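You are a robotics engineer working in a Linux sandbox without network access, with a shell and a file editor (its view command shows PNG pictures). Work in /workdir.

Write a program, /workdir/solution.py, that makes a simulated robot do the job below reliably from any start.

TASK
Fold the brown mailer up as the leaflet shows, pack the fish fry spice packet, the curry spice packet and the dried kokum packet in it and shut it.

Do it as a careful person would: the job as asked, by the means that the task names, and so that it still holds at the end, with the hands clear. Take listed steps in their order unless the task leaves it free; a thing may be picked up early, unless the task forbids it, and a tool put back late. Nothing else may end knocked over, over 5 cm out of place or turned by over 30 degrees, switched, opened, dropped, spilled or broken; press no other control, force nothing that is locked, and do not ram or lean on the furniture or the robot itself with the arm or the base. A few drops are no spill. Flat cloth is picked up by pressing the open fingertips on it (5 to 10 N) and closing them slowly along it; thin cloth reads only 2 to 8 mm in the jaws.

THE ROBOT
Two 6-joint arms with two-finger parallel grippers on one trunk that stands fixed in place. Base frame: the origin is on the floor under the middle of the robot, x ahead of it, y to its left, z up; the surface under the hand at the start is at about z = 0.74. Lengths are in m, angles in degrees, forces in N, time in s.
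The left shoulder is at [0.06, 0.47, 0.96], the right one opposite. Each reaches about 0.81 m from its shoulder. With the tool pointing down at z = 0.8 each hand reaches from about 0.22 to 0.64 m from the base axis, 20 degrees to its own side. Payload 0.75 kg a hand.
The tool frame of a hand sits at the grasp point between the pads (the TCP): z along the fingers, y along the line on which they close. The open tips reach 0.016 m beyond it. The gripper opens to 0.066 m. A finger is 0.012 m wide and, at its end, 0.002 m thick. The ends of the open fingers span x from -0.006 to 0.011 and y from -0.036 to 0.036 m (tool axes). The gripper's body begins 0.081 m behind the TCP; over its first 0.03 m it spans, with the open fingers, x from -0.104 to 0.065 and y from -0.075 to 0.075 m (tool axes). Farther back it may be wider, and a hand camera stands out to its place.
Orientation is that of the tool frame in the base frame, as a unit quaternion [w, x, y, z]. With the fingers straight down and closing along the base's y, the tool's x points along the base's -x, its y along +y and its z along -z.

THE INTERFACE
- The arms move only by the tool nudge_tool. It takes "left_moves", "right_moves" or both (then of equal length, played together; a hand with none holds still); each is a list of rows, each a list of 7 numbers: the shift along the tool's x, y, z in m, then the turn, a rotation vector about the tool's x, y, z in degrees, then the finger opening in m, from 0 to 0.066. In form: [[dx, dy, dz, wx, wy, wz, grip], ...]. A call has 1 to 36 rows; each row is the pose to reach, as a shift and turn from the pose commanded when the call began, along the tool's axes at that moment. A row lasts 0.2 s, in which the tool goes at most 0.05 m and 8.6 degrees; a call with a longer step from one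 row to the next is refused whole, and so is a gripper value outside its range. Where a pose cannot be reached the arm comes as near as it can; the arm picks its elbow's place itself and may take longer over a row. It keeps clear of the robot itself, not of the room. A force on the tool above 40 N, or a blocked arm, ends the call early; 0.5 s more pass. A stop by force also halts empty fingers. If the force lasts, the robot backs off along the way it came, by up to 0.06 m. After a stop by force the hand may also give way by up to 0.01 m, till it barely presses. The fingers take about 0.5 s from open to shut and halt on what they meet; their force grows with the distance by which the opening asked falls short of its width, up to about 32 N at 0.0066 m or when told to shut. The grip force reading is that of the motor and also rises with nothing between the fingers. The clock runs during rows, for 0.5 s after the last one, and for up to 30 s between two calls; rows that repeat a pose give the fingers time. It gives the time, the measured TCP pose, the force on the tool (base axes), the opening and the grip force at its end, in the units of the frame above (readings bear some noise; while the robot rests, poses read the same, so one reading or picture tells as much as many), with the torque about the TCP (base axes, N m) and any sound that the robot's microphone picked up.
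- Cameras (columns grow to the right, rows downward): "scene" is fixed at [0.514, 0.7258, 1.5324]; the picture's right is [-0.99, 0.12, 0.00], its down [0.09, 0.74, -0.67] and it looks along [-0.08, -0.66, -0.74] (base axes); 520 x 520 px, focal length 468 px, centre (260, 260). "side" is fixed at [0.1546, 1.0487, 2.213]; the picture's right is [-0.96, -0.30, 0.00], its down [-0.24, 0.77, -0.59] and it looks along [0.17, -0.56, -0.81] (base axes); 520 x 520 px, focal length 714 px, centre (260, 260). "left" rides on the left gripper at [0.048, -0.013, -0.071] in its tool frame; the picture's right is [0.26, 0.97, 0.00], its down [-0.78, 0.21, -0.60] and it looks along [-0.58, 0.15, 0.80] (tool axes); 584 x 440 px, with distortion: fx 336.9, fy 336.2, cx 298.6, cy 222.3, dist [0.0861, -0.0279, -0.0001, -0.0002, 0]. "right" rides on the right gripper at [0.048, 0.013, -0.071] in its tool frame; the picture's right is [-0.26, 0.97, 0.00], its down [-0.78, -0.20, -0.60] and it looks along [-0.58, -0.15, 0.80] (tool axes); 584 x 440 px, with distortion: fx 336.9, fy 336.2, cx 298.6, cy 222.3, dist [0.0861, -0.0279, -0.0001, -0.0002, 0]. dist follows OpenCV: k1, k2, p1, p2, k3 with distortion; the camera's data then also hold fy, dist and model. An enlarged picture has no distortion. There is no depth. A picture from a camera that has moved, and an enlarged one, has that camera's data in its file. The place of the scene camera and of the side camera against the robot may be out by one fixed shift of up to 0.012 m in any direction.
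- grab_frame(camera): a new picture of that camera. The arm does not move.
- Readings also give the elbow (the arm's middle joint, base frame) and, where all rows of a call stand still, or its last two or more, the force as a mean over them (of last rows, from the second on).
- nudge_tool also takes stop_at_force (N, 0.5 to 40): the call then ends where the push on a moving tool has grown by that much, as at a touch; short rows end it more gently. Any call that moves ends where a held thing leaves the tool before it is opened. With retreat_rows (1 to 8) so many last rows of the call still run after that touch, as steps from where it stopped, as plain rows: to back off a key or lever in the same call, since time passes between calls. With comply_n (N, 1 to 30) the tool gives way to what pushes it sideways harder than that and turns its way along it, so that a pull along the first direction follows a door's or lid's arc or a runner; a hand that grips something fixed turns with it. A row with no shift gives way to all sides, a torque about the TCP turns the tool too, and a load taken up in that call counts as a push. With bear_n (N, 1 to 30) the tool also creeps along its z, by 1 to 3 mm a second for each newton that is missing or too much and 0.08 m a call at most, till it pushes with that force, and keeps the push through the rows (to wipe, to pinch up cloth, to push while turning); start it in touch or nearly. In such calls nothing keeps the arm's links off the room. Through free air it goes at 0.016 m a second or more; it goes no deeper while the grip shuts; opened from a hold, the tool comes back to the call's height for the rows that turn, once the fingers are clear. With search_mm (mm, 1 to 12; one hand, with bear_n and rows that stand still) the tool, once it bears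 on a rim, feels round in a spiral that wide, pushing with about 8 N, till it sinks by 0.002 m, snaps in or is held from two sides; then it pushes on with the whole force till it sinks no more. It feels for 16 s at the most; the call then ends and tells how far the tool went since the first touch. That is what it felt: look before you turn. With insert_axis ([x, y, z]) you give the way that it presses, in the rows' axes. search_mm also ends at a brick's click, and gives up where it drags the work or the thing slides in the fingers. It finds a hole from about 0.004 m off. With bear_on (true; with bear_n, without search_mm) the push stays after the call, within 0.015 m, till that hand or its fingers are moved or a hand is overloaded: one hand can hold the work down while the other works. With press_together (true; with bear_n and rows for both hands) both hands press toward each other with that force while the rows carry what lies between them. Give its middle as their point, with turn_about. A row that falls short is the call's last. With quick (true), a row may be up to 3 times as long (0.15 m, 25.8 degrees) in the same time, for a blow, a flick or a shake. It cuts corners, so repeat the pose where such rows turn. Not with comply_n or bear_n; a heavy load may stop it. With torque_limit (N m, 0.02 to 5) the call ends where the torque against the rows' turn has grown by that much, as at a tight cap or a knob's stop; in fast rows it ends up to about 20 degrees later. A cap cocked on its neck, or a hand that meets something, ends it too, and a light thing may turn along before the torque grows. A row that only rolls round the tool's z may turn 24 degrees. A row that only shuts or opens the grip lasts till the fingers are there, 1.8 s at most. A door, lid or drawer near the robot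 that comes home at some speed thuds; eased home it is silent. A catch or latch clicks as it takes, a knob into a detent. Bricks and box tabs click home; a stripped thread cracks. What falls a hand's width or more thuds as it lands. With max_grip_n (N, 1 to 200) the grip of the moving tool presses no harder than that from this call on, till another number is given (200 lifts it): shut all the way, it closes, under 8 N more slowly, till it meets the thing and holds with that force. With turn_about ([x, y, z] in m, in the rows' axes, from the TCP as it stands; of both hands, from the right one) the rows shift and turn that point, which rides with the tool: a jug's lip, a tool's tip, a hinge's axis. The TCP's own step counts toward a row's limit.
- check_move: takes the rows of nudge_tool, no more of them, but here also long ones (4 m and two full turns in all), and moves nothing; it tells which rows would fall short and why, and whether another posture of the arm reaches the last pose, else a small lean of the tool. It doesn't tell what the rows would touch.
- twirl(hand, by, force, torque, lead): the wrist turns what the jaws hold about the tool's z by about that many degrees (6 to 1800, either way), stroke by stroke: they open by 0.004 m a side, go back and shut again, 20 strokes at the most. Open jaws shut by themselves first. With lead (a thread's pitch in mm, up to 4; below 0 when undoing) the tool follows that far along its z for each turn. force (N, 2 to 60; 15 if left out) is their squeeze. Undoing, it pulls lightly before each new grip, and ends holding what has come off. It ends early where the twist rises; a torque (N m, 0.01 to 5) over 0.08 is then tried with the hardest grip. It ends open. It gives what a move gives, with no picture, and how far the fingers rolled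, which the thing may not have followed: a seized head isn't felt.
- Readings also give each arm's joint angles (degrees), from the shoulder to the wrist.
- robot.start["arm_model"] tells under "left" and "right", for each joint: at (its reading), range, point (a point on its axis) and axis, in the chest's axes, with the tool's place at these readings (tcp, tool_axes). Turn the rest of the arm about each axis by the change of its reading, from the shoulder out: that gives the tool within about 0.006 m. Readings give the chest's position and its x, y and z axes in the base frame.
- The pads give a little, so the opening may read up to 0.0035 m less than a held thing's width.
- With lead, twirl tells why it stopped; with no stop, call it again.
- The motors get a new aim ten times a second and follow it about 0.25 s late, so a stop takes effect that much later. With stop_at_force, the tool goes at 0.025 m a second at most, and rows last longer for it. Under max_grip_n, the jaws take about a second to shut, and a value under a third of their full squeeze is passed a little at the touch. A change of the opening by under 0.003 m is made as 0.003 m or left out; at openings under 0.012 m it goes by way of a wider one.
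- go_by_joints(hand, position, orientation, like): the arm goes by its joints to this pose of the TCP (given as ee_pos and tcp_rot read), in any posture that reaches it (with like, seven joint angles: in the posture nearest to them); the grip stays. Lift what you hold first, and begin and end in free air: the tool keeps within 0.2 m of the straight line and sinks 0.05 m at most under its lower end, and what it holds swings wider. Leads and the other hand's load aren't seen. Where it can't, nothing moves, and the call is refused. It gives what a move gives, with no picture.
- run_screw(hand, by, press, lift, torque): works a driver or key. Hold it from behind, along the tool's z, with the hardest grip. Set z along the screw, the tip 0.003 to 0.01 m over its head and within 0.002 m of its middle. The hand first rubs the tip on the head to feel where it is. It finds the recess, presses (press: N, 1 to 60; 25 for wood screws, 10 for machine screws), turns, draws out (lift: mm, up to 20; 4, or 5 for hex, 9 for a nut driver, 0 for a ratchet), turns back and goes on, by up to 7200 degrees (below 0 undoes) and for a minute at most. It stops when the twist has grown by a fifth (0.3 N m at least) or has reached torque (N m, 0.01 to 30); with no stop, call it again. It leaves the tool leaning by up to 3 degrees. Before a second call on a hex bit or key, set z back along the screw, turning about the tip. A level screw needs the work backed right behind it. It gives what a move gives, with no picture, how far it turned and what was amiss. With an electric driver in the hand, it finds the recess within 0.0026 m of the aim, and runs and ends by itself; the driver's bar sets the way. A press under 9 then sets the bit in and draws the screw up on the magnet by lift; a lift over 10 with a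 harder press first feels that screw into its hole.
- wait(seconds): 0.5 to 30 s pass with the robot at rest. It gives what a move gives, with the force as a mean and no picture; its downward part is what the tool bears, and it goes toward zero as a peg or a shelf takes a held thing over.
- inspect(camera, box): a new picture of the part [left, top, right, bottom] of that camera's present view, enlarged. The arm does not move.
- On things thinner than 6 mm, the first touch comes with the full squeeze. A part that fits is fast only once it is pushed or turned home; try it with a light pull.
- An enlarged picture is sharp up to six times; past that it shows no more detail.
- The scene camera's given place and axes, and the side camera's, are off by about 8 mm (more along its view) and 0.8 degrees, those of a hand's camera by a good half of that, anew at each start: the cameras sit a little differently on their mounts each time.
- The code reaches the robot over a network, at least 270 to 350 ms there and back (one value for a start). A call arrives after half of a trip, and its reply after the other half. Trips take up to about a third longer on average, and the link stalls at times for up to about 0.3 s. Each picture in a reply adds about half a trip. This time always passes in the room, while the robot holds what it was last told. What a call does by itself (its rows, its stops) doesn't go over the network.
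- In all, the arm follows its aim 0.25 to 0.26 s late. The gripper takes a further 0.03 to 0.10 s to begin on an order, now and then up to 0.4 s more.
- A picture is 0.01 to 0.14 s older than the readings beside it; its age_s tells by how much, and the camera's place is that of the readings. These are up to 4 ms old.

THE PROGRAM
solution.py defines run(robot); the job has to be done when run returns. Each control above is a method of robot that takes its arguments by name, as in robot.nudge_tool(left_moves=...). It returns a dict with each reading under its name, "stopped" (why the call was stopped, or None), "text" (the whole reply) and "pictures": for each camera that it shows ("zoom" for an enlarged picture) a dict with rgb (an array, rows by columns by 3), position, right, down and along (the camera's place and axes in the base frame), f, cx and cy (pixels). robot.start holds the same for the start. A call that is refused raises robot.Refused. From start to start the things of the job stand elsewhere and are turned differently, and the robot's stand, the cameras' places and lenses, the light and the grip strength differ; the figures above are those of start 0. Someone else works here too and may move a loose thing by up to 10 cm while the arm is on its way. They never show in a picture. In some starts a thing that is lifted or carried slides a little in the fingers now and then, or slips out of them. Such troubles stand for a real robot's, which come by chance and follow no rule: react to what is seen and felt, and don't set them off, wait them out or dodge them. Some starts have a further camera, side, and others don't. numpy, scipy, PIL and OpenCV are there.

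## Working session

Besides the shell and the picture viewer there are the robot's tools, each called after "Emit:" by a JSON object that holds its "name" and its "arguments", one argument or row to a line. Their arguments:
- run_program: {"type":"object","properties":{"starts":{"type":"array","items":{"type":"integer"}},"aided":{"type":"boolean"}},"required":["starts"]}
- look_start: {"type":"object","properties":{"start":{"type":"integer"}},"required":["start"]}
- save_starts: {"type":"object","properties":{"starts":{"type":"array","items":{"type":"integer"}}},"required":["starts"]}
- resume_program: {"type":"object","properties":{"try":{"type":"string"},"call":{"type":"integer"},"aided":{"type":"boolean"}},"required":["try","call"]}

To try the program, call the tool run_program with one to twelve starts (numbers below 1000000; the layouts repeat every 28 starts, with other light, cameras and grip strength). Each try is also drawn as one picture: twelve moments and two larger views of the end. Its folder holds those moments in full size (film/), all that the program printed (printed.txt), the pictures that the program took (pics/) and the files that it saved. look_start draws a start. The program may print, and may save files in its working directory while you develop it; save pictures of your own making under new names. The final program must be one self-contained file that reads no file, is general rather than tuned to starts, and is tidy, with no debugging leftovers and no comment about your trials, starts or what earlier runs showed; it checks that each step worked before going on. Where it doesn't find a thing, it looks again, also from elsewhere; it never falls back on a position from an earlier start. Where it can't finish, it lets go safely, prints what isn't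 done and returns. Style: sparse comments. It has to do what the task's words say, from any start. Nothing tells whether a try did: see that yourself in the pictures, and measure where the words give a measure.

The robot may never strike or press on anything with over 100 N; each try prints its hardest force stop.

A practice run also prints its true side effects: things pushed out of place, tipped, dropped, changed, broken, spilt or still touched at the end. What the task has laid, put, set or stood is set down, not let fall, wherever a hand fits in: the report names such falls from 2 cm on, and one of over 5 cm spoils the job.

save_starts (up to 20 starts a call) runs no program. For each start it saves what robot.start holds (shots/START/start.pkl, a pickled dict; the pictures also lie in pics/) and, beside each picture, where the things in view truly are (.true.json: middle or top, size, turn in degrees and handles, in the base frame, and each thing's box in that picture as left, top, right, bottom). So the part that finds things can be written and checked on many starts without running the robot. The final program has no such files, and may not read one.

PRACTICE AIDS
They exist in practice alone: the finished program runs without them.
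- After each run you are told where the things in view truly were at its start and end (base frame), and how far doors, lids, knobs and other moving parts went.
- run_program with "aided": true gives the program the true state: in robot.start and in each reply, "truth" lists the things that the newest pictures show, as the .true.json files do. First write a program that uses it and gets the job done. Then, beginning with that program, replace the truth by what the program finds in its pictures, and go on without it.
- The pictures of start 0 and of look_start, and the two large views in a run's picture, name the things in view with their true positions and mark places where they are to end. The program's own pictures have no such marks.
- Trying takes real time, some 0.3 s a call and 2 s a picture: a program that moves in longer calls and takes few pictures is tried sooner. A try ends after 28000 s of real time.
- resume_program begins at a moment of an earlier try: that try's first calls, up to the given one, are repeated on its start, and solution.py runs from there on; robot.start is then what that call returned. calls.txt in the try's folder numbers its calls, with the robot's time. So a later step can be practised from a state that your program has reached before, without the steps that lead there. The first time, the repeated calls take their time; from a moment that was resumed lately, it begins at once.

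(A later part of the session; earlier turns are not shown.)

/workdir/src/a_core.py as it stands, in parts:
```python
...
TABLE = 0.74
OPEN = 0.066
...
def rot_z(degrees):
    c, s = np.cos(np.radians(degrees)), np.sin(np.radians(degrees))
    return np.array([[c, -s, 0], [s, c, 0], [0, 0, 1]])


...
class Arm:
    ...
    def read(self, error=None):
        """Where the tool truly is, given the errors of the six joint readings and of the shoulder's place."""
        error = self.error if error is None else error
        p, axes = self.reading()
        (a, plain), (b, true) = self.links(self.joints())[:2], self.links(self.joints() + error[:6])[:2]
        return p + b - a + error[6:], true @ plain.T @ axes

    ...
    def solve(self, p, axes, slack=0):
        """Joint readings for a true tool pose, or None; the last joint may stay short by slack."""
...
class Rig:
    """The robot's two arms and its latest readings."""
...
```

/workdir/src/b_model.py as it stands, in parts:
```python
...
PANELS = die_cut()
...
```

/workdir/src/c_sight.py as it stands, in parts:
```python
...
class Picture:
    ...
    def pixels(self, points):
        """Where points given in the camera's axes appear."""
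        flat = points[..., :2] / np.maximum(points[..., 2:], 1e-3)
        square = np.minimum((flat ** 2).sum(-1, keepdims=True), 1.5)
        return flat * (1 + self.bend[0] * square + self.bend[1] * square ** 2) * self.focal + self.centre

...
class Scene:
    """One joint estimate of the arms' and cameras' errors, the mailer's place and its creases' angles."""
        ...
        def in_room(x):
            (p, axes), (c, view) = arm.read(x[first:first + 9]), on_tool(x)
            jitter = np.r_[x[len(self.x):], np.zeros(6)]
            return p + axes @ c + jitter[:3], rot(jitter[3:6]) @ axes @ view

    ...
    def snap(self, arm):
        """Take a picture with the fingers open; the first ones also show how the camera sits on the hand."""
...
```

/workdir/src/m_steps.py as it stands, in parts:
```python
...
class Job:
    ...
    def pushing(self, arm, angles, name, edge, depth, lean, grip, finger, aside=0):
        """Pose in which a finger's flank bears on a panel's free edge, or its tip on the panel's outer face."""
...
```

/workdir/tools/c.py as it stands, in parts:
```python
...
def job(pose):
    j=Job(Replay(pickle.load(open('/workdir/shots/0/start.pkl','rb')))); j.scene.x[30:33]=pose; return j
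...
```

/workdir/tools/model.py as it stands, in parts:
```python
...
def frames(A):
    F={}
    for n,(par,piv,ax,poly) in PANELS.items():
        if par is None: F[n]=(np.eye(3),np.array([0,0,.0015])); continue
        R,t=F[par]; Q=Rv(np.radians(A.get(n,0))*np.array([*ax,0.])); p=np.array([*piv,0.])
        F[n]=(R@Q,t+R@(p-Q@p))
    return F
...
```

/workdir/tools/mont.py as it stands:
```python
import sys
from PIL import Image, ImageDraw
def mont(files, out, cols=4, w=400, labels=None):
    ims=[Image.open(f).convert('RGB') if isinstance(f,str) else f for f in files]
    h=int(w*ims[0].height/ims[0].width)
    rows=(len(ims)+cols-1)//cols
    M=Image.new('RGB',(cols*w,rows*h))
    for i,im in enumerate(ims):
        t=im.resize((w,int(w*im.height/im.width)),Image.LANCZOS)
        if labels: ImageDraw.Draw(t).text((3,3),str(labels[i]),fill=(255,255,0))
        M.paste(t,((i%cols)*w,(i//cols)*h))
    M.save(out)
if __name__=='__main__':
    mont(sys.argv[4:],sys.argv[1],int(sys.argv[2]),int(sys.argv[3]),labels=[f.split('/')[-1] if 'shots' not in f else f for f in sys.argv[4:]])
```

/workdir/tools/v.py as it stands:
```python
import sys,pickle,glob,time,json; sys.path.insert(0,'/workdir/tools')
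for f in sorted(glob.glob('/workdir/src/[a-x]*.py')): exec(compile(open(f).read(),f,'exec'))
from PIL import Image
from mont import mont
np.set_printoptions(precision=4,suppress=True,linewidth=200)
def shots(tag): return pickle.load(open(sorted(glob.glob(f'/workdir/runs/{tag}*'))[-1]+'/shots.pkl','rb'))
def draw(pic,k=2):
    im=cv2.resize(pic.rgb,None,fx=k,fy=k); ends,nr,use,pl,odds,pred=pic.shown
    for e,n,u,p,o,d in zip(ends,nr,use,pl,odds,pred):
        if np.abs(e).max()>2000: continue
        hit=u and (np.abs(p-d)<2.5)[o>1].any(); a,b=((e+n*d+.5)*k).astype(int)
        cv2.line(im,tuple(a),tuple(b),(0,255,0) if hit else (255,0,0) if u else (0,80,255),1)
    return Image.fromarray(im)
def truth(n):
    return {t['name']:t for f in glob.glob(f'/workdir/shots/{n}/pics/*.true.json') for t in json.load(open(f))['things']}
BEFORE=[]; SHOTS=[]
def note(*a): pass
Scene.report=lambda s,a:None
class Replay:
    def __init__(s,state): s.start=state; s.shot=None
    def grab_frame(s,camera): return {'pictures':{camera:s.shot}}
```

```bash
cd /workdir; nproc; ./lg 1 066_start0 | awk '$1>=77 && $1<=120 || $1=="##" && $2>=77 && $2<=120' | grep -v '^##' | cut -c1-170; python3 -c "
import pickle
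for s in (0,5,23):
    d=pickle.load(open(f'shots/{s}/start.pkl','rb'))
    print([j['range'] for j in d['arm_model']['left']['joints']] if 'joints' in d['arm_model']['left'] else d['arm_model']['left'])
"; cat tools/c.py tools/dry.py
```

```text
2
77 141s r [399 166 848] [1 -1 2] F [1 2 -1] w0.0 | 387 245 -1 -4/0 back=77 lid=-29 lwing=-4 rbe=-12 rwing=-7
78 142s r [398 167 768] [0 -1 0] F [0 0 2] w0.0 | 387 245 -1 -4/0 back=77 lid=-29 lwing=-4 rbe=-12 rwing=-7
79 144s r [395 166 760] [-3 -1 1] F [3 4 22] w0.0 | 387 245 -1 -4/0 back=77 lid=-29 lwing=-4 rbe=-12 rwing=-7
80 146s l [273 436 878] [-1 1 -1] F [2 0 0] w65.9 | 387 245 -1 -4/0 back=77 lid=-29 rbe=-12 rwing=-7
82 148s l [316 380 830] [0 0 0] F [-3 1 1] w65.9 | 387 245 -1 -4/0 back=77 rbe=-12 rwing=-7
83 150s l [314 378 768] [-2 1 1] F [0 -1 2] w65.9 | 387 245 -1 -4/0 back=77 rbe=-12 rwing=-7
84 152s l [312 377 759] [-4 1 -1] F [0 1 5] w65.9 | 387 245 -1 -4/0 back=77 rbe=-12 rwing=-7
85 153s l [315 373 759] [-1 4 0] F [-5 14 14] w66.1 | 387 245 -1 -4/0 back=77 rbe=-12 rwing=-7
86 156s l [312 340 802] [-1 0 -1] F [0 4 1] w66.1 | 387 243 -1 -4/0 back=77 lfe=63 rbe=-12 rwing=-7
87 158s l [315 366 823] [0 1 0] F [2 -1 -2] w65.9 | 387 243 -1 -4/0 back=77 lfe=29 rbe=-12 rwing=-7
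88 160s l [246 457 840] [-2 -1 -1] F [3 0 -1] w65.9 | 387 243 -1 -4/0 back=77 lfe=29 lid=-30 rbe=-12 rwing=-7
90 163s l [313 420 812] [0 0 0] F [-2 0 1] w36.2 | 387 243 -1 -4/0 back=77 lfe=29 rbe=-12 rwing=-7
91 165s l [308 375 772] [-2 0 1] F [2 0 -2] w36.2 | 387 243 -1 -4/0 back=77 lfe=29 rbe=-12 rwing=-7
92 167s l [309 376 772] [-1 1 1] F [1 2 -1] w2.0 | 387 243 -1 -4/0 back=77 lfe=51 rbe=-12 rwing=-7
93 170s l [343 379 793] [-7 1 -2] F [-6 3 0] w7.4 | 393 243 2 -6/2 back=77 front=36 lbe=-12 lfe=46 rbe=-12 rout=2
94 172s l [323 384 779] [2 0 -1] F [3 -2 -4] w2.0 | 388 241 0 -3/0 back=77 front=33 lfe=28 rbe=-12 rwing=-7
95 173s l [321 383 780] [0 -1 0] F [1 0 0] w35.8 | 388 241 -1 -3/0 back=77 front=16 lfe=30 rbe=-12 rwing=-7
96 175s l [328 455 810] [2 2 0] F [0 -1 -2] w35.8 | 388 241 -1 -3/0 back=77 front=16 lfe=30 rbe=-12 rwing=-7
97 177s l [281 385 888] [-2 0 -1] F [2 0 -1] w65.7 | 388 241 -1 -3/0 back=77 front=16 lfe=30 lid=-30 rbe=-12 rwing=-7
99 180s r [394 167 774] [0 1 4] F [0 0 -2] w0.0 | 388 241 -1 -3/0 back=77 front=16 lfe=30 lid=-30 rbe=-12 rwing=-7
100 181s r [410 137 769] [5 -2 1] F [4 5 -3] w0.0 | 388 241 -1 -3/0 back=77 front=16 lfe=30 lid=-30 rbe=-12 rwing=-7
101 182s r [407 133 761] [2 -6 1] F [0 -2 22] w0.0 | 388 241 0 -3/0 back=77 front=16 lfe=30 lid=-30 rbe=-12 rwing=-7
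103 187s l [291 224 828] [0 -1 1] F [-1 2 2] w65.7 | 388 241 0 -3/0 back=77 front=16 lfe=30 lid=-30 rbe=-12 rwing=-7
104 188s l [290 226 768] [-1 0 1] F [1 0 1] w65.7 | 388 241 0 -3/0 back=77 front=16 lfe=30 lid=-30 rbe=-12 rwing=-7
105 193s l [383 215 805] [-7 -5 8] F [-4 1 6] w30.4 | 406 238 1 -9/1 back=77 front=123 lbe=-12 lfe=8 lid=-30 rbe=-12 rout=2 rwing=-7
106 196s l [384 216 805] [-7 -4 8] F [-4 1 4] w30.4 | 406 238 1 -9/1 back=77 front=124 lbe=-12 lfe=7 lid=-30 rbe=-12 rout=2 rwing=-6
107 199s l [323 224 891] [-3 0 7] F [0 -1 -3] w66.1 | 407 239 0 -9/0 back=76 front=70 lfe=19 lid=-30 rbe=-12 rwing=-6
108 201s r [414 130 765] [0 1 2] F [1 1 -2] w0.0 | 405 237 -1 -9/0 back=76 front=69 lfe=19 lid=-30 rbe=-12 rwing=-6
109 203s r [410 39 823] [1 -1 0] F [2 3 -2] w0.0 | 405 237 -1 -9/0 back=76 front=69 lfe=19 lid=-30 lwing=-3 rbe=-12 rwing=-6
110 206s l [335 415 945] [21 -2 21] F [2 0 0] w66.1 | 405 237 -1 -9/0 back=76 front=69 lfe=19 lid=-30 rbe=-12 rwing=-6
111 208s l [312 416 923] [-2 0 0] F [2 1 0] w66.1 | 405 237 -1 -9/0 back=76 lfe=19 lid=-30 rbe=-12 rwing=-6
114 211s r [284 148 808] [0 1 2] F [-2 -3 0] w49.7 | 366 270 0 -10/0 back=73 front=56 lfe=19 rbe=-12 rfe=-3 rwing=-6
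115 212s r [290 181 774] [1 -1 3] F [-2 -6 3] w49.7 | 386 277 16 -21/18 back=73 front=41 lfe=19 lwing=-3 rbe=-12 rfe=-2 rwing=-6
116 217s r [343 174 812] [1 1 3] F [0 2 -2] w0.0 | 388 278 -1 -23/0 back=70 front=55 lfe=19 lid=-32 rbe=-12 rwing=-6
117 219s r [337 165 790] [-4 -9 -19] F [0 1 1] w0.0 | 388 278 -1 -23/0 back=70 front=55 lfe=19 lid=-32 rbe=-12 rwing=-6
118 220s l [396 442 895] [1 0 0] F [-4 -1 0] w66.1 | 388 278 -1 -23/0 back=70 front=55 lfe=19 rbe=-12 rwing=-6
120 222s l [523 406 787] [1 1 1] F [-5 -1 1] w0.0 | 388 278 -1 -23/0 lbe=-12 lwing=-3 rbe=-12 rwing=-6
{'at': [52.8, 20.8, 0.0, 75.6, 0.12, 84.51, 52.54], 'range': [[-175.0, 175.0], [-104.0, 70.0], [0.0, 0.0], [2.0, 178.0], [-175.0, 175.0], [-105.0, 126.0], [-175.0, 175.0]], 'point': [[0.06, 0.47, -0.0481], [0.06, 0.47, 0.0], [0.06, 0.47, 0.0], [0.1581, 0.3408, 0.2593], [0.2782, 0.1825, 0.237], [0.3383, 0.1033, 0.2259], [0.3371, 0.1045, 0.1211]], 'axis': [[0.0, 0.0, -1.0], [0.7965, 0.6046, 0.0], [0.0, 0.0, 0.0], [0.7965, 0.6046, 0.0], [-0.6008, 0.7916, 0.1115], [0.7964, 0.6048, -0.002], [0.0111, -0.0114, 0.9999]], 'slides': [False, False, False, False, False, False, False], 'tcp': [0.3362, 0.1056, 0.0261], 'tool_axes': [[-0.9999, 0.0035, 0.0104], [0.0036, 0.9999, 0.0113], [-0.0103, 0.0114, -0.9999]]}
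{'at': [51.97, 16.52, 0.0, 75.19, 0.01, 89.26, 51.77], 'range': [[-175.0, 175.0], [-104.0, 70.0], [0.0, 0.0], [2.0, 178.0], [-175.0, 175.0], [-105.0, 126.0], [-175.0, 175.0]], 'point': [[0.06, 0.47, -0.0481], [0.06, 0.47, 0.0], [0.06, 0.47, 0.0], [0.1477, 0.3578, 0.2707], [0.2709, 0.2004, 0.2647], [0.3325, 0.1216, 0.2617], [0.3314, 0.123, 0.157]], 'axis': [[0.0, 0.0, -1.0], [0.7877, 0.6161, 0.0], [0.0, 0.0, 0.0], [0.7877, 0.6161, 0.0], [-0.6158, 0.7873, 0.0298], [0.7877, 0.6161, -0.0001], [0.0105, -0.0133, 0.9999]], 'slides': [False, False, False, False, False, False, False], 'tcp': [0.3305, 0.1243, 0.062], 'tool_axes': [[-0.9999, 0.0026, 0.0098], [0.0027, 0.9999, 0.0132], [-0.0097, 0.0133, -0.9999]]}
{'at': [38.63, -1.39, 0.0, 94.45, 0.12, 87.7, 38.4], 'range': [[-175.0, 175.0], [-104.0, 70.0], [0.0, 0.0], [2.0, 178.0], [-175.0, 175.0], [-105.0, 126.0], [-175.0, 175.0]], 'point': [[0.06, 0.47, -0.048], [0.06, 0.47, 0.0], [0.06, 0.47, 0.0], [0.1008, 0.4374, 0.3014], [0.2568, 0.3127, 0.2907], [0.3348, 0.2504, 0.2854], [0.3336, 0.2511, 0.1807]], 'axis': [[0.0, 0.0, -1.0], [0.6243, 0.7812, 0.0], [0.0, 0.0, 0.0], [0.6243, 0.7812, 0.0], [-0.7801, 0.6234, 0.0532], [0.6242, 0.7813, -0.0021], [0.0115, -0.0065, 0.9999]], 'slides': [False, False, False, False, False, False, False], 'tcp': [0.3326, 0.2517, 0.0857], 'tool_axes': [[-0.9999, 0.0031, 0.0108], [0.0032, 1.0, 0.0065], [-0.0107, 0.0065, -0.9999]]}
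# clearances of designed poses, in the mailer's frame
exec(open('/workdir/tools/v.py').read())
import model as Mo, b as Bb
from scipy.spatial import cKDTree
def job(pose):
    j=Job(Replay(pickle.load(open('/workdir/shots/0/start.pkl','rb')))); j.scene.x[30:33]=pose; return j
def local(j,pose): R=rot_z(-j.scene.pose[2]); return R@(pose[0]-j.place([0,0,0])),R@pose[1],pose[2]
def cl(j,arm,pose,A,skip=.012,lim=12,other=None):
    p,R,w=local(j,pose); d=Mo.clear(p,R,w,A,arm.name,skip); q=arm.solve(*pose[:2]); X=pose[0]+Mo.cloud(w,arm.name)[0]@pose[1].T
    d['plat']=np.maximum(X[:,0]-.175,X[:,2]-.83).min()
    if other: o=j.left if arm is j.right else j.right; d['hand']=cKDTree(other[0]+Mo.cloud(other[2],o.name)[0]@other[1].T).query(X)[0].min()-.005
    return ' '.join('%s=%.0f'%(n,v*1e3) for n,v in d.items() if v*1e3<lim)+' | '+('NO IK' if q is None else ' '.join('%.0f'%x for x in q[2:]))
import sys,pickle,json,glob,os,numpy as np
sys.path.insert(0,'/workdir/tools')
from b import *
class Fake:
    class Refused(Exception): pass
    def __init__(s,n):
        s.start=pickle.load(open(f'/workdir/shots/{n}/start.pkl','rb'))
        s.T={t['name']:t for f in glob.glob(f'/workdir/shots/{n}/pics/*.true.json') for t in json.load(open(f))['things']}
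        s.c={h:(np.array(s.start[h+'_ee_pos']),quatR(s.start[h+'_tcp_rot'])) for h in SIDE}; s.w={h:.066 for h in SIDE}; s.n=0; s.t=0; s.job=None
    def rep(s):
        r=dict(s.start); s.n+=1; r['stopped']=None; r['clock']=s.t; r['heard']='click'
        for h in SIDE:
            a=getattr(s.job,h); p,R,w=a.aim; x,y,z,k=Rot.from_matrix(R).as_quat()
            r[h+'_ee_pos']=list(p); r[h+'_tcp_rot']=[k,x,y,z]; r[h+'_width']=max(w,.055 if getattr(s,'packing',0) else .006); r[h+'_joint angles']=list(np.insert(a.q,2,0))
        return r
    def nudge_tool(s,left_moves=None,right_moves=None,**k):
        m=left_moves or right_moves; s.t+=len(m)*.2+.85; assert len(m)<=36
        return s.rep()
    def go_by_joints(s,hand,**k):
        s.t+=2; a=getattr(s.job,hand); a.aim=(*a.links(a.q)[:2],a.aim[2]); return s.rep()
    def wait(s,seconds): s.t+=seconds; return s.rep()
    def grab_frame(s,camera): s.t+=.5; return {'pictures':{camera:s.start['pictures'][camera]}}
    def inspect(s,camera,box): return s.grab_frame(camera)
def dry(n,hook=None):
    os.makedirs('/tmp/dry',exist_ok=True); os.chdir('/tmp/dry'); f=Fake(n); G={}
    exec(compile(open('/workdir/solution.py').read(),'solution.py','exec'),G); G['RESUME']=None
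    init=G['Job'].__init__
    def i2(s,r): init(s,r); f.job=s
    G['Job'].__init__=i2
    def look(s,arm,search=False,**k):
        f.t+=.8
        if search and not hasattr(f,'found'): f.found=1; m=f.T['brown mailer']; s.expect_pose((*m['centre'][:2],(m['yaw']+180)%180-90))
        s.cov*=1e-4
        for a,v in k.items():
            if a in s.CREASES: s.expect(1,**{a:v[-1]})
        return True
    def packet(s,name,height):
        f.packing=len(f.job.packed)<2 or height<.76
        if height>.7525 or abs(height-.751)<1e-4: return np.array([*f.job.place((0,0,.02)),90]),1
        t=[v for a,v in f.T.items() if a.startswith(name)][0]; return np.array([*t['centre'],t['yaw']]),1
    G['Scene'].packet=packet; G['Scene'].snap=lambda s,a:None; G['WANT']={}
    pull=G['Job'].pull
    def pull2(s,spot):
        pull(s,spot); t=min((v for a,v in f.T.items() if 'packet' in a),key=lambda v:np.linalg.norm(v['centre']-spot[:3])); t['centre']=[*s.right.aim[0][:2],.752]
    G['Job'].pull=pull2
    G['Scene'].look=look; G['print']=lambda *a,**k:print(*a,**k) if 'file' in k else None
    import model; from scipy.spatial import cKDTree
    W={}; play=G['Rig'].play
    def body(a,pose,h=.012):
        p,R,w=pose; C=model.cloud(w,a.name,h)[0]; X=p+C@R.T; q=ik(a.name,p,R)
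        if q is None: return X,X
        e,wr=fk(a.name,q)[2:]; return X,np.linspace(e,wr,12)
    def play2(rig,moves,**k):
        st=[l for l in open('notes.txt') if '>>' in l][-1].split()[-1]; ln=[x.lineno for x in __import__('traceback').extract_stack() if x.name==st]
        for a,(s0,rows) in moves.items():
            o=rig.left if a is rig.right else rig.right
            for i in list(range(0,len(rows),2))+[len(rows)-1]:
                X,F=body(a,rows[i]); Y,H=body(o,moves[o][1][min(i,len(moves[o][1])-1)] if o in moves else o.aim)
                d={'platform':np.maximum(X[:,0]-.175,X[:,2]-.83).min()-.005,'hands':min(cKDTree(Y).query(X)[0].min(),cKDTree(H).query(X)[0].min()-.03,cKDTree(Y).query(F)[0].min()-.03)-.012}
                for n,v in d.items():
                    if v<0: key=(st,*ln,a.name[0],n); W[key]=min(W.get(key,0),round(v*1e3))
        play(rig,moves,**k)
    if len(sys.argv)<4: G['Rig'].play=play2
    if hook: hook(G,f)
    G['run'](f); t=open('notes.txt').read()
    L=[l.strip() for l in open('log.txt') if l.startswith('LEAN')]
    return f,(t[t.find('FAILED'):].strip() if 'FAILED' in t else '')+(f' {len(L)}x '+max(L,key=lambda l:float(l.split()[2])) if L else '')+(f' {W}' if W else '')
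if __name__=='__main__':
    K=set()
    for n in (range(28) if sys.argv[1]=='all' else map(int,sys.argv[1:])):
        f,e=dry(n)
        k=e[e.find("[('"):][:60] if 'FAILED' in e else e[4:16]
        if e and k not in K or sys.argv[1]!='all' or n==0: K.add(k); print(n,f.n,'calls %.0f s'%f.t,e)
```

```bash
cd /workdir; ls runs/ | tail -50 | tr '\n' ' '; ./nt 032 | sed -n 1,200p | tail -32 | cut -c1-200
```

```text
020_start3 021_start3 022_start12 022_start23 023_start23 023_start4 024_start23 025_start23 026_start23 027_start23 028_start23 029_start23 030_start23 031_start23 032_start23 033_start23 034_start23 035_start23 036_start23 037_start23 038_start23 039_start23 040_start23 041_start23 042_start23 043_start23 044_start23 045_start23 046_start23 047_start23 048_start23 049_start23 050_start23 051_start23 052_start23 053_start23 054_start23 055_start23 056_start23 057_start23 058_start23 059_start23 060_start23 061_start23 062_start23 063_start23 064_start23 065_start23 066_start0 066_start5 97 173s >> raise_front
101 look l 122 2 1 .2 front=15(14) back=81(80) lid=-33(-32) tuck=-5? lfe=30(30) lbe=-19 lwing=-9? rbe=-20(-18) rwing=-10(-10)
105 front held | 398 243 -1 -9/0 back=79 front=140 lbe=-18 lfe=-12 lid=-32 rbe=-18 rfe=-16 rwing=-10
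110 look l 118/111/124/128 4 -0 .7 front=80 back=79(79) lid=-32(-32) lfe=-3(-1) lbe=-20 lwing=-9? rfe=-4(-4) rbe=-17(-18) rwing=-9(-10)
111 205s >> hold_front
117 look l 142 3 -0 -.0 front=91(90) back=78(78) lid=-33(-32) lbe=-18 lwing=-8(-3)? rfe=-3(-4) rbe=-19(-18) rwing=-9
117 213s >> left_ears
119 ear round | 394 242 0 -8/0 back=76 front=90 lbe=127 lid=-32 rfe=-4
120 ear pinched | 395 241 -1 -8/0 back=87 front=90 lbe=172 lwing=-10 rbe=-18 rfe=-4
121 ear free | 395 241 0 -8/0 back=83 front=90 lbe=95 lwing=-3 rbe=-18 rfe=-4
123 look l 99/107/106/105 3 0 .5 front=92(90) back=83(83) lid=-32(-32) tuck=-3? lbe=50? lwing=-7(-3)? rfe=-9(-4) rbe=-17(-18) rwing=-9
125 ear round | 395 241 0 -9/0 back=82 front=90 lbe=95 lfe=129 rbe=-18 rfe=-4
126 ear pinched | 398 239 0 -10/0 back=81 front=90 lbe=95 lfe=172 rbe=-18 rfe=-4
127 ear free | 397 239 0 -10/0 back=81 front=90 lbe=95 lfe=94 rbe=-18 rfe=-3
129 look l 84/91/91/92 3 0 1.0 front=93(90) back=81(81) lid=-32(-32) tuck=-4? lfe=97(94) lbe=49(95)? lwing=-7(-3)? rfe=-8(-3) rbe=-18(-18) rwing=-9
130 239s >> left_side
132 look l 111 4 -2 .9 front=90(90) back=82(81) lid=-33(-32) tuck=-4? lfe=95(94) lbe=48(95)? lwing=-10 rfe=-5(-3) rbe=-18(-18) rwing=-9(-10)
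137 pried -7.1/.0 -.4/.2 52.7/67.8 | 398 239 -1 -10/0 back=81 front=90 lbe=95 lfe=94 lin=58 lout=3 ltop=14 lwing=-3 rbe=-18 rfe=-3
140 look l 51/52 3 -2 .7 front=90(90) back=81(81) lid=-32(-32) tuck=-5? lfe=95(94) lbe=41(95) ltop=5? lin=21(26)? lwing=-5 rfe=-5(-3)? rbe=-18(-18)? rwing=-8(-10)
143 roll | 398 239 -1 -10/0 back=81 front=90 lfe=94 lid=-32 lin=26 ltop=2 rbe=-18 rfe=-3
144 roll | 398 239 0 -10/0 back=81 front=90 lbe=95 lfe=94 lin=34 lout=2 ltop=6 rbe=-18 rfe=-3
145 roll | 398 239 -1 -10/0 back=81 front=90 lbe=95 lfe=94 lin=44 lout=3 ltop=9 rbe=-18 rfe=-3
146 roll | 398 239 0 -10/0 back=81 front=90 lbe=95 lfe=94 lin=49 lout=24 ltop=12 lwing=-3 rbe=-18 rfe=-3
147 roll | 398 239 -1 -10/0 back=81 front=90 lbe=95 lfe=94 lin=50 lout=48 ltop=13 lwing=-3 rbe=-18 rfe=-3
148 roll | 398 239 -1 -10/0 back=81 front=90 lbe=95 lfe=94 lin=53 lout=72 ltop=13 lwing=-3 rbe=-18 rfe=-3
149 roll | 398 239 -1 -10/0 back=81 front=90 lbe=95 lfe=94 lin=62 lout=89 ltop=14 lwing=-3 rbe=-18 rfe=-3
150 roll | 398 239 -1 -10/0 back=81 front=90 lbe=95 lfe=94 lid=-32 lin=85 lout=90 ltop=16 lwing=-3 rfe=-3
151 roll | 398 239 -1 -10/0 back=81 front=90 lbe=95 lfe=94 lin=106 lout=90 ltop=15 lwing=-3 rbe=-18 rfe=-3
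152 roll | 398 239 -1 -10/0 back=81 front=90 lbe=89 lfe=94 lin=126 lout=89 ltop=13 lwing=-3 rbe=-18 rfe=-3
153 roll | 398 239 -1 -10/0 back=81 front=90 lbe=90 lfe=93 lin=132 lout=90 ltop=24 lwing=-3 rbe=-18 rfe=-3
155 clicked | 398 239 -1 -10/0 back=81 front=90 lbe=90 lfe=90 lin=120 lout=90 ltop=59 lwing=-3 rbe=-18 rfe=-3
156 278s >> end
```

```bash
cd /workdir; cat tools/ev.py tools/v.py tools/ov.py; ls -la runs/066_start0/; ls runs/066_start0/pics | wc -l; python3 - <<'E'
import pickle
S=pickle.load(open('/workdir/runs/066_start0/shots.pkl','rb'))
print([(i,s['n'],s['cam']) for i,s in enumerate(S)])
E
```

```text
# ev.py RUN... : refit every recorded look with the present code; print misses against the truth
exec(open('/workdir/tools/ov.py').read().split("if __name__")[0])
def one(a):
    tag,i=a; d=sorted(glob.glob(f'/workdir/runs/{tag}*'))[-1]
    def edit(sc):
        T=pickle.load(open(d+'/shots.pkl','rb'))[pickle.load(open(d+'/before.pkl','rb'))[i]['shot']]['T']; sd=np.sqrt(np.diag(sc.cov))
        for k,n in enumerate(sc.CREASES):
            if n in T and abs(sc.x[33+k]-T[n]['now'])>2*sd[33+k]+2: sc.x[33+k]=T[n]['now']
    sc,s=relook(tag,i,edit); T=s['T']; sd=dict(zip(sc.CREASES,np.sqrt(np.diag(sc.cov))[33:])); G=pickle.load(open(d+'/before.pkl','rb'))[i].get('guesses',{})
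    E={n:(a-T[n]['now'],sd[n]) for n,a in sc.angles.items() if n in T and (sd[n]>.25 or n in G)}
    return tag,i,sc.scores,E,G
if __name__=='__main__':
    from multiprocessing import Pool
    J=[(t,i) for t in sys.argv[1:] for i in range(len(pickle.load(open(sorted(glob.glob(f'/workdir/runs/{t}*'))[-1]+'/before.pkl','rb'))))]
    t0=time.time(); R=Pool(2).map(one,J); A=[]
    for tag,i,sc,E,G in R:
        bad={n:'%+.0f~%.0f'%e for n,e in E.items() if abs(e[0])>6 and (n in G or abs(e[0])>3*e[1])}; A+=[abs(e[0]) for n,e in E.items()]
        if bad: print(tag,i,sc,list(G),bad)
    print(len(R),'looks, mean score %.0f, angle error mean %.2f median %.2f, %.0f s'%(np.mean([max(r[2]) for r in R]),np.mean(A),np.median(A),time.time()-t0))
import sys,pickle,glob,time,json; sys.path.insert(0,'/workdir/tools')
for f in sorted(glob.glob('/workdir/src/[a-x]*.py')): exec(compile(open(f).read(),f,'exec'))
from PIL import Image
from mont import mont
np.set_printoptions(precision=4,suppress=True,linewidth=200)
def shots(tag): return pickle.load(open(sorted(glob.glob(f'/workdir/runs/{tag}*'))[-1]+'/shots.pkl','rb'))
def draw(pic,k=2):
    im=cv2.resize(pic.rgb,None,fx=k,fy=k); ends,nr,use,pl,odds,pred=pic.shown
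    for e,n,u,p,o,d in zip(ends,nr,use,pl,odds,pred):
        if np.abs(e).max()>2000: continue
        hit=u and (np.abs(p-d)<2.5)[o>1].any(); a,b=((e+n*d+.5)*k).astype(int)
        cv2.line(im,tuple(a),tuple(b),(0,255,0) if hit else (255,0,0) if u else (0,80,255),1)
    return Image.fromarray(im)
def truth(n):
    return {t['name']:t for f in glob.glob(f'/workdir/shots/{n}/pics/*.true.json') for t in json.load(open(f))['things']}
BEFORE=[]; SHOTS=[]
def note(*a): pass
Scene.report=lambda s,a:None
class Replay:
    def __init__(s,state): s.start=state; s.shot=None
    def grab_frame(s,camera): return {'pictures':{camera:s.shot}}
# ov.py RUN i j ... : overlay of looks (index into before.pkl, negative from the end) refitted with the present code
exec(open('/workdir/tools/v.py').read())
def relook(tag,i,edit=None):
    d=sorted(glob.glob(f'/workdir/runs/{tag}*'))[-1]; S=pickle.load(open(d+'/shots.pkl','rb')); B=pickle.load(open(d+'/before.pkl','rb'))[i]; s=S[B['shot']]
    rp=Replay(s['r']); rp.shot=s['pic']; rig=Rig(rp); sc=Scene(rig); sc.x,sc.cov=B['x'].copy(),B['cov'].copy(); sc.mounted={rig.left,rig.right}
    if edit: edit(sc)
    sc.look(getattr(rig,s['cam']),**B.get('guesses',{})); return sc,s
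if __name__=='__main__':
    ims=[]
    for i in sys.argv[2:]:
        sc,s=relook(sys.argv[1],int(i)); ims.append(draw(sc.picture)); print(s['n'],round(sc.score),sc.pose,{k:round(v) for k,v in sc.angles.items() if abs(v)>2})
    mont(ims,'/workdir/view/m1.png',min(2,len(ims)),760,sys.argv[2:])
total 22332
drwxr-xr-x  4 agent agent     4096 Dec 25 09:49 .
drwxr-xr-x 74 agent agent     4096 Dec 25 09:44 ..
-rw-r--r--  1 agent agent   453056 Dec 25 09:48 before.pkl
-rw-r--r--  1 agent agent     3001 Jan  1  1970 calls.txt
-rw-r--r--  1 agent agent   242088 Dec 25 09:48 check.pkl
drwxr-xr-x  2 agent agent     4096 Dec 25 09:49 film
-rw-r--r--  1 agent agent  1056127 Jan  1  1970 film.png
-rw-r--r--  1 agent agent   616451 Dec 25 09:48 log.pkl
-rw-r--r--  1 agent agent    15797 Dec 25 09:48 log.txt
-rw-r--r--  1 agent agent     3118 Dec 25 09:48 notes.txt
drwxr-xr-x  2 agent agent     4096 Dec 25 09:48 pics
-rw-r--r--  1 agent agent       54 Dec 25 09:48 printed.txt
-rw-r--r--  1 agent agent 20365962 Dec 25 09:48 shots.pkl
-rw-r--r--  1 agent agent    77039 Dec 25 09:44 solution.py
60
[(0, 3, 'left'), (1, 5, 'left'), (2, 7, 'left'), (3, 10, 'right'), (4, 12, 'right'), (5, 19, 'left'), (6, 23, 'left'), (7, 31, 'left'), (8, 36, 'left'), (9, 46, 'left'), (10, 53, 'left'), (11, 60, 'left'), (12, 64, 'left'), (13, 75, 'left'), (14, 76, 'side'), (15, 81, 'left'), (16, 89, 'left'), (17, 98, 'left'), (18, 102, 'left'), (19, 112, 'left'), (20, 113, 'side'), (21, 119, 'left'), (22, 125, 'left'), (23, 131, 'left'), (24, 137, 'left'), (25, 138, 'side')]
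```

```bash
cd /workdir; python3 tools/ov.py 066_start0 16 17 18 19
```

```text
98 133 [ 0.3891  0.2422 -3.3647] {'front': 17, 'back': 77, 'lid': -30, 'tuck': -4, 'lfe': 30, 'lbe': -15, 'lwing': -8, 'rbe': -12, 'rwing': -6}
102 150 [ 0.3889  0.2419 -3.3438] {'front': 17, 'back': 77, 'lid': -30, 'tuck': -6, 'lfe': 30, 'lbe': -15, 'lwing': -8, 'rbe': -13, 'rwing': -6}
112 73 [ 0.4045  0.239  -9.1184] {'front': 17, 'back': 77, 'lid': -31, 'lfe': -3, 'lbe': -15, 'lwing': -8, 'rfe': -9, 'rbe': -13, 'rwing': -6}
119 17 [  0.3893   0.2648 -20.473 ] {'front': 77, 'back': 70, 'lid': -30, 'lfe': -8, 'lbe': -16, 'lwing': -8, 'rfe': -9, 'rbe': -9, 'rwing': -5}
```

View /workdir/view/m1.png

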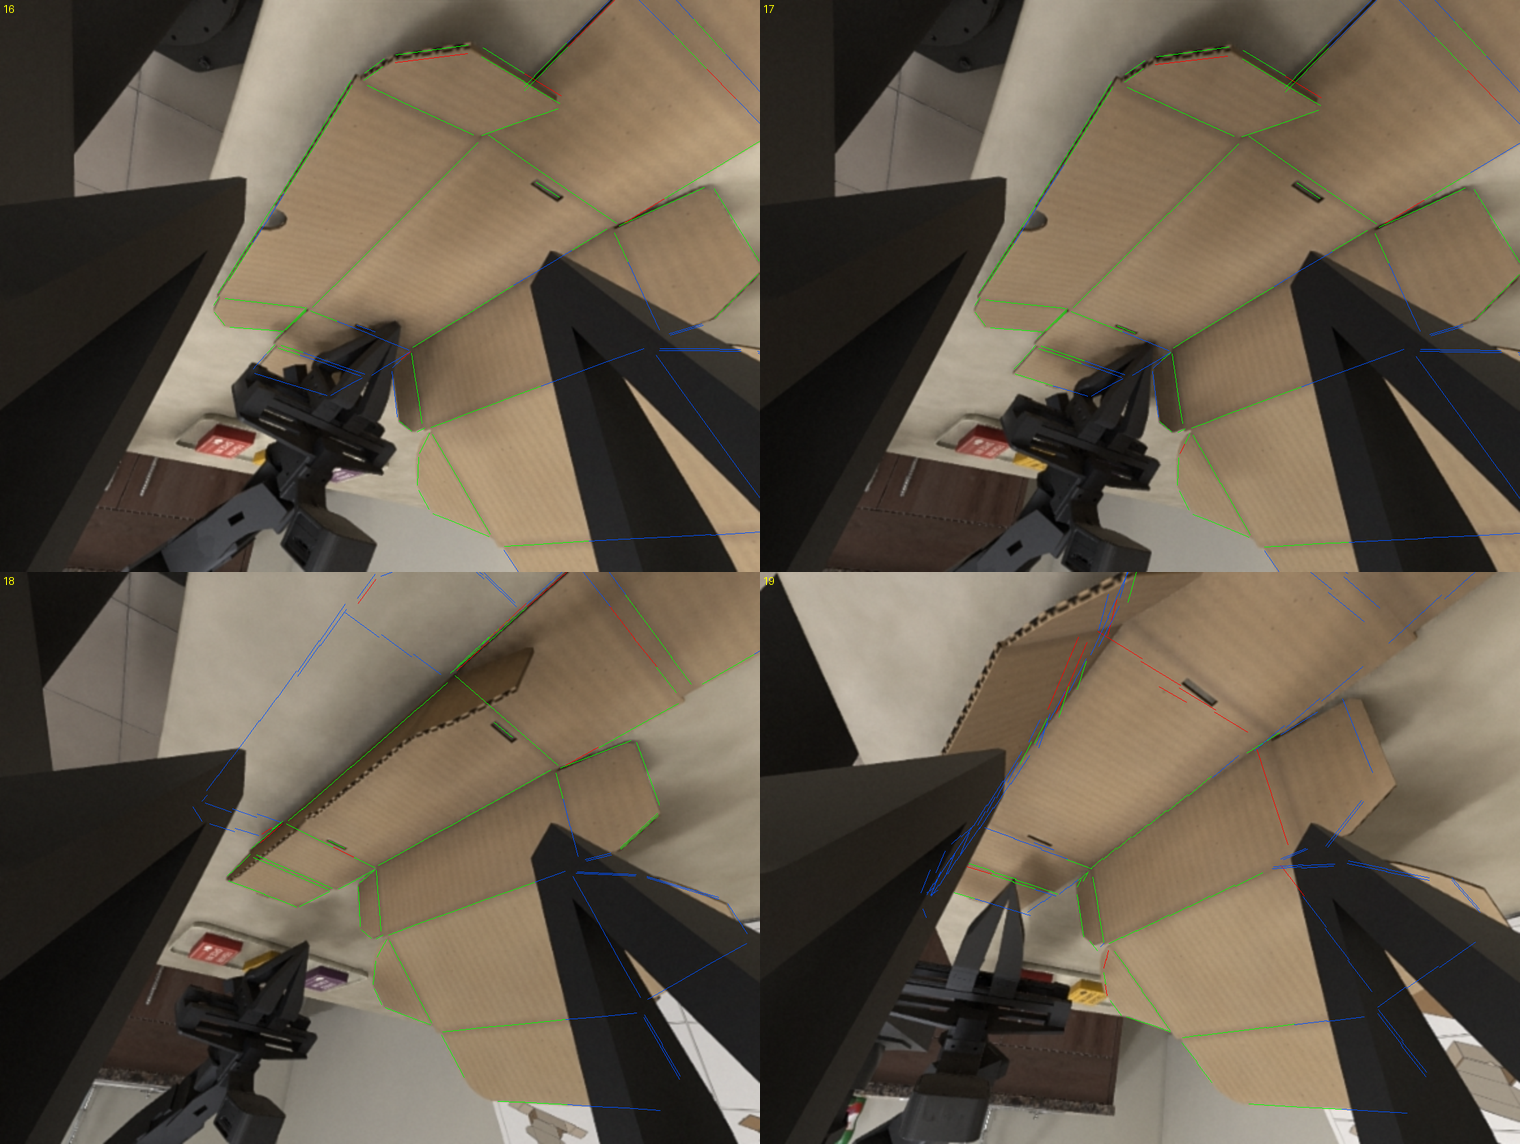

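```bash
cd /workdir; python3 - <<'E'
from PIL import Image
import glob
m=Image.new('RGB',(7*210,4*158))
for n in range(28):
    f=glob.glob(f'shots/{n}/pics/*left.png')[0]
    m.paste(Image.open(f).resize((210,158)),(210*(n%7),158*(n//7)))
m.save('view/m1.png')
E
```

```text
(no output)
```

View /workdir/view/m1.png

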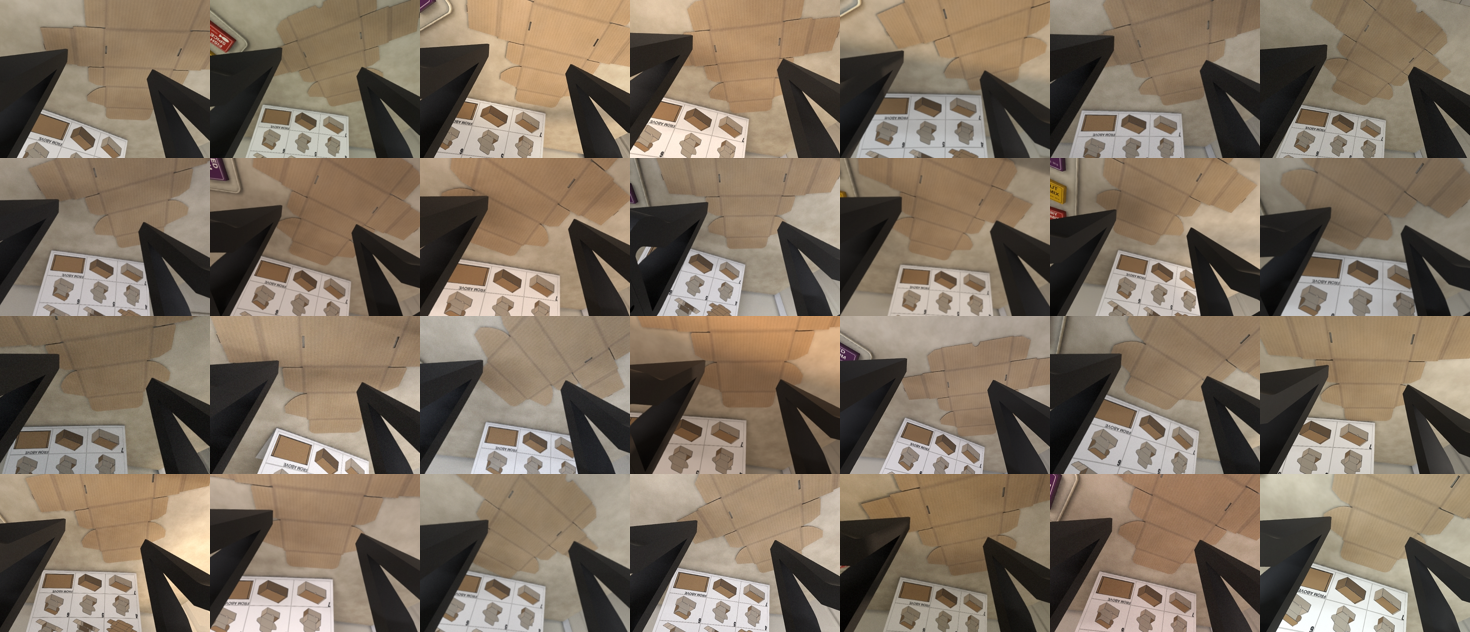

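```bash
cd /workdir; python3 - <<'E'
import pickle,glob,numpy as np
for r,idx in (('066_start0',(103,104,105,106,107)),('032',(102,103,104,105,106))):
    C=pickle.load(open(glob.glob(f'runs/{r}*')[0]+'/log.pkl','rb'))
    for i in idx:
        c=C[i-1]
        if c and 'left_joint angles' in c: print(r,i,c['left_joint angles'],c['left_ee_pos'],[v for k,v in c.items() if 'reach' in k])
    B=pickle.load(open(glob.glob(f'runs/{r}*')[0]+'/before.pkl','rb'))
    print(B[-1]['x'][:9].round(3))
E
cat > /tmp/t.py <<'E'
exec(open('/workdir/tools/c.py').read())
j=job([.388,.241,-3]); arm=j.left
for a in np.linspace(17,146,12):
    pose=j.pushing(arm, {'front': a}, 'front', (-0.125, -0.025), min(0.014, 0.0735 * np.radians(a) - 0.005),(0, np.interp(a, (50, 135), (6, 28))), np.interp(a, (70, 120), (OPEN, 0.03)), 1)
    print(round(a),pose[0].round(3),arm.solve(*pose[:2],20))
E
python3 /tmp/t.py
```

```text
066_start0 103 [49.5, 11.6, 0.0, 124.4, -7.9, 40.9, 139.0] [0.2935, 0.2241, 0.8278] []
066_start0 104 [49.7, 21.1, 0.0, 126.2, -10.6, 29.7, 142.1] [0.2922, 0.2248, 0.7674] []
066_start0 105 [47.2, 20.4, 0.0, 122.3, -51.8, 25.0, 175.6] [0.3882, 0.2137, 0.8065] ['row 17 (row 17: joint 6 at its end (1 is at the shoulder); short by 0.008 m and 8.0 degrees)']
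066_start0 106 [47.1, 20.5, 0.0, 122.1, -51.8, 24.9, 175.6] [0.3886, 0.2141, 0.8061] []
066_start0 107 [47.8, 7.4, 0.0, 115.1, -11.2, 55.2, 130.4] [0.3258, 0.2242, 0.8919] []
[-1.270e-01  1.560e-01  1.990e-01  1.347e+00 -1.356e+00  1.906e+00
 -1.000e-03  1.000e-03  2.000e-03]
032 102 [48.4, 10.5, 0.0, 126.3, -6.3, 37.9, 135.0] [0.2943, 0.2267, 0.8273] []
032 103 [48.5, 20.3, 0.0, 128.3, -8.5, 26.0, 137.9] [0.2924, 0.2269, 0.7665] []
032 104 [45.9, 20.7, 0.0, 123.5, -53.8, 21.3, 169.6] [0.3882, 0.2152, 0.8002] []
032 105 [45.9, 20.7, 0.0, 123.4, -53.8, 21.2, 169.5] [0.3887, 0.2151, 0.8001] []
032 106 [45.6, 5.9, 0.0, 119.1, -7.4, 47.3, 132.2] [0.3282, 0.2239, 0.8838] []
[-3.600e-02  1.450e-01  8.700e-02 -3.930e-01  8.270e-01  3.429e+00
  3.000e-03 -0.000e+00  2.000e-03]
17 [0.299 0.223 0.767] [ 48.4269  21.3547 125.7408  -8.842   28.9751 143.0192]
29 [0.304 0.223 0.781] [ 47.7443  19.4473 124.7364  -8.027   31.7991 141.4215]
40 [0.312 0.223 0.794] [ 46.7568  18.15   123.1739  -7.3228  34.5537 139.6412]
52 [0.323 0.222 0.805] [ 45.7626  17.3128 121.4703  -7.4768  36.6215 138.5877]
64 [0.335 0.222 0.815] [ 45.5656  16.227  120.9098 -10.9936  36.2671 141.0652]
76 [0.346 0.221 0.821] [ 45.5201  15.6121 120.6801 -14.8467  35.2374 144.0378]
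87 [0.353 0.221 0.823] [ 45.9219  15.2883 121.2866 -19.543   33.3588 148.3554]
99 [0.36  0.22  0.823] [ 46.285   15.5214 121.9485 -25.1555  31.1506 153.6317]
111 [0.366 0.22  0.819] [ 46.6593  16.291  122.714  -32.1372  28.7329 160.4016]
123 [0.373 0.22  0.813] [ 46.9974  17.597  123.4559 -40.8818  26.4088 169.0292]
134 [0.382 0.219 0.806] [ 47.101   19.3824 123.824  -51.1596  24.637  170.    ]
146 [0.39  0.219 0.797] [  46.2386   21.5543  122.7229  -53.5137   23.5787 -170.    ]
```

```bash
cd /workdir; cat > /tmp/t.py <<'E'
exec(open('/workdir/tools/v.py').read())
def sil(pic,sc,in_room,x,k=4):
    place,axes=in_room(x); turn,o=rot_z(x[32]),np.array([x[30],x[31],TABLE]); m=np.zeros((110,146),np.uint8)
    for (n,(R,s)) in frames(dict(zip(sc.CREASES,x[33:]))).items():
        c=((np.array(PANELS[n][3])@R[:,:2].T+s)@turn.T+o-place)@axes; c[:,2]=np.maximum(c[:,2],.02)
        cv2.fillConvexPoly(m,cv2.convexHull((pic.pixels(c)/k*16).astype(np.int32)),1,shift=4)
    return m
ims=[]
for tag in ('066_start0','066_start5','032','057','061','063','065'):
    d=sorted(glob.glob(f'/workdir/runs/{tag}*'))[-1]; S=pickle.load(open(d+'/shots.pkl','rb')); L=[]
    for i,B in enumerate(pickle.load(open(d+'/before.pkl','rb'))):
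        s=S[B['shot']]; rp=Replay(s['r']); rp.shot=s['pic']; rig=Rig(rp); sc=Scene(rig); sc.x=B['x'].copy(); sc.mounted={rig.left,rig.right}
        T=s['T']
        for k,n in enumerate(sc.CREASES):
            if n in T: sc.x[33+k]=T[n]['now']
        if 'brown mailer' not in T: continue
        m=T['brown mailer']; sc.x[30:33]=m['centre'][0]+.002,m['centre'][1],(m['yaw']+180)%180-90
        pic,ir=sc.snap(getattr(rig,s['cam'])); m=sil(pic,sc,ir,sc.x)
        w=cv2.resize(pic.warm,(146,110),interpolation=cv2.INTER_AREA); f=cv2.resize(pic.free,(146,110),interpolation=cv2.INTER_AREA)>.95
        a=w[(cv2.erode(m,np.ones((5,5)))>0)&f]; b=w[(cv2.dilate(m,np.ones((21,21)))>cv2.dilate(m,np.ones((5,5))))&f]
        L.append(s['cam'][0]+' %.0f/%.0f/%.0f %.0f/%.0f/%.0f'%(*np.percentile(a,(5,50,95))*100,*np.percentile(b,(10,50,90))*100))
        if (tag,i) in(('066_start0',18),('066_start0',13),('066_start5',12),('057',0),('063',0),('065',1),('061',1),('066_start5',3)):
            v=np.clip((w-np.median(a)+.17)/.1,-1,1)*f; im=np.dstack([128+127*v]*3).astype(np.uint8); im=cv2.resize(im,(584,440),interpolation=0)
            cv2.drawContours(im,[c*4 for c in cv2.findContours(m,cv2.RETR_LIST,2)[0]],-1,(255,0,0)); ims+=[Image.fromarray(pic.rgb),Image.fromarray(im)]
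    print(tag,' | '.join(L[::2] if len(L)>8 else L))
mont(ims,'/workdir/view/m1.png',4,380,['']*len(ims))
E
python3 /tmp/t.py
```

```text
066_start0 l 38/40/42 16/19/22 | l 38/41/44 17/20/21 | r 38/40/43 18/19/25 | l 38/41/43 19/20/22 | l 38/40/42 18/21/25 | l 37/39/43 7/21/26 | l 37/40/43 9/19/24 | l 37/40/45 18/22/24 | l 38/42/45 10/18/26 | l 19/41/54 10/18/24 | l 37/41/47 16/22/39 | l 37/41/51 16/22/39
066_start5 l 22/39/41 15/19/22 | l 36/39/41 2/19/21 | r 35/38/41 2/17/21 | l 37/39/42 17/19/21 | l 36/39/41 17/19/22 | l 36/39/40 17/19/28 | l 36/39/41 6/19/26 | l 36/39/44 5/15/24
032 l 32/36/42 14/17/19 | l 32/38/42 7/13/20 | l 14/36/49 7/14/20 | l 31/37/60 12/16/31 | l 32/37/59 14/16/30
057 l 32/36/53 8/14/39 | r 40/43/58 13/23/40
061 r 41/45/66 19/23/32 | r 42/47/113 19/23/33 | r 41/47/181 19/23/33 | r 10/45/81 19/23/32
063 l 3/34/53 6/12/22 | l 3/46/58 7/12/17 | l 3/50/58 7/12/16
065 l 2/53/60 7/15/22 | l 41/45/58 15/16/21
```

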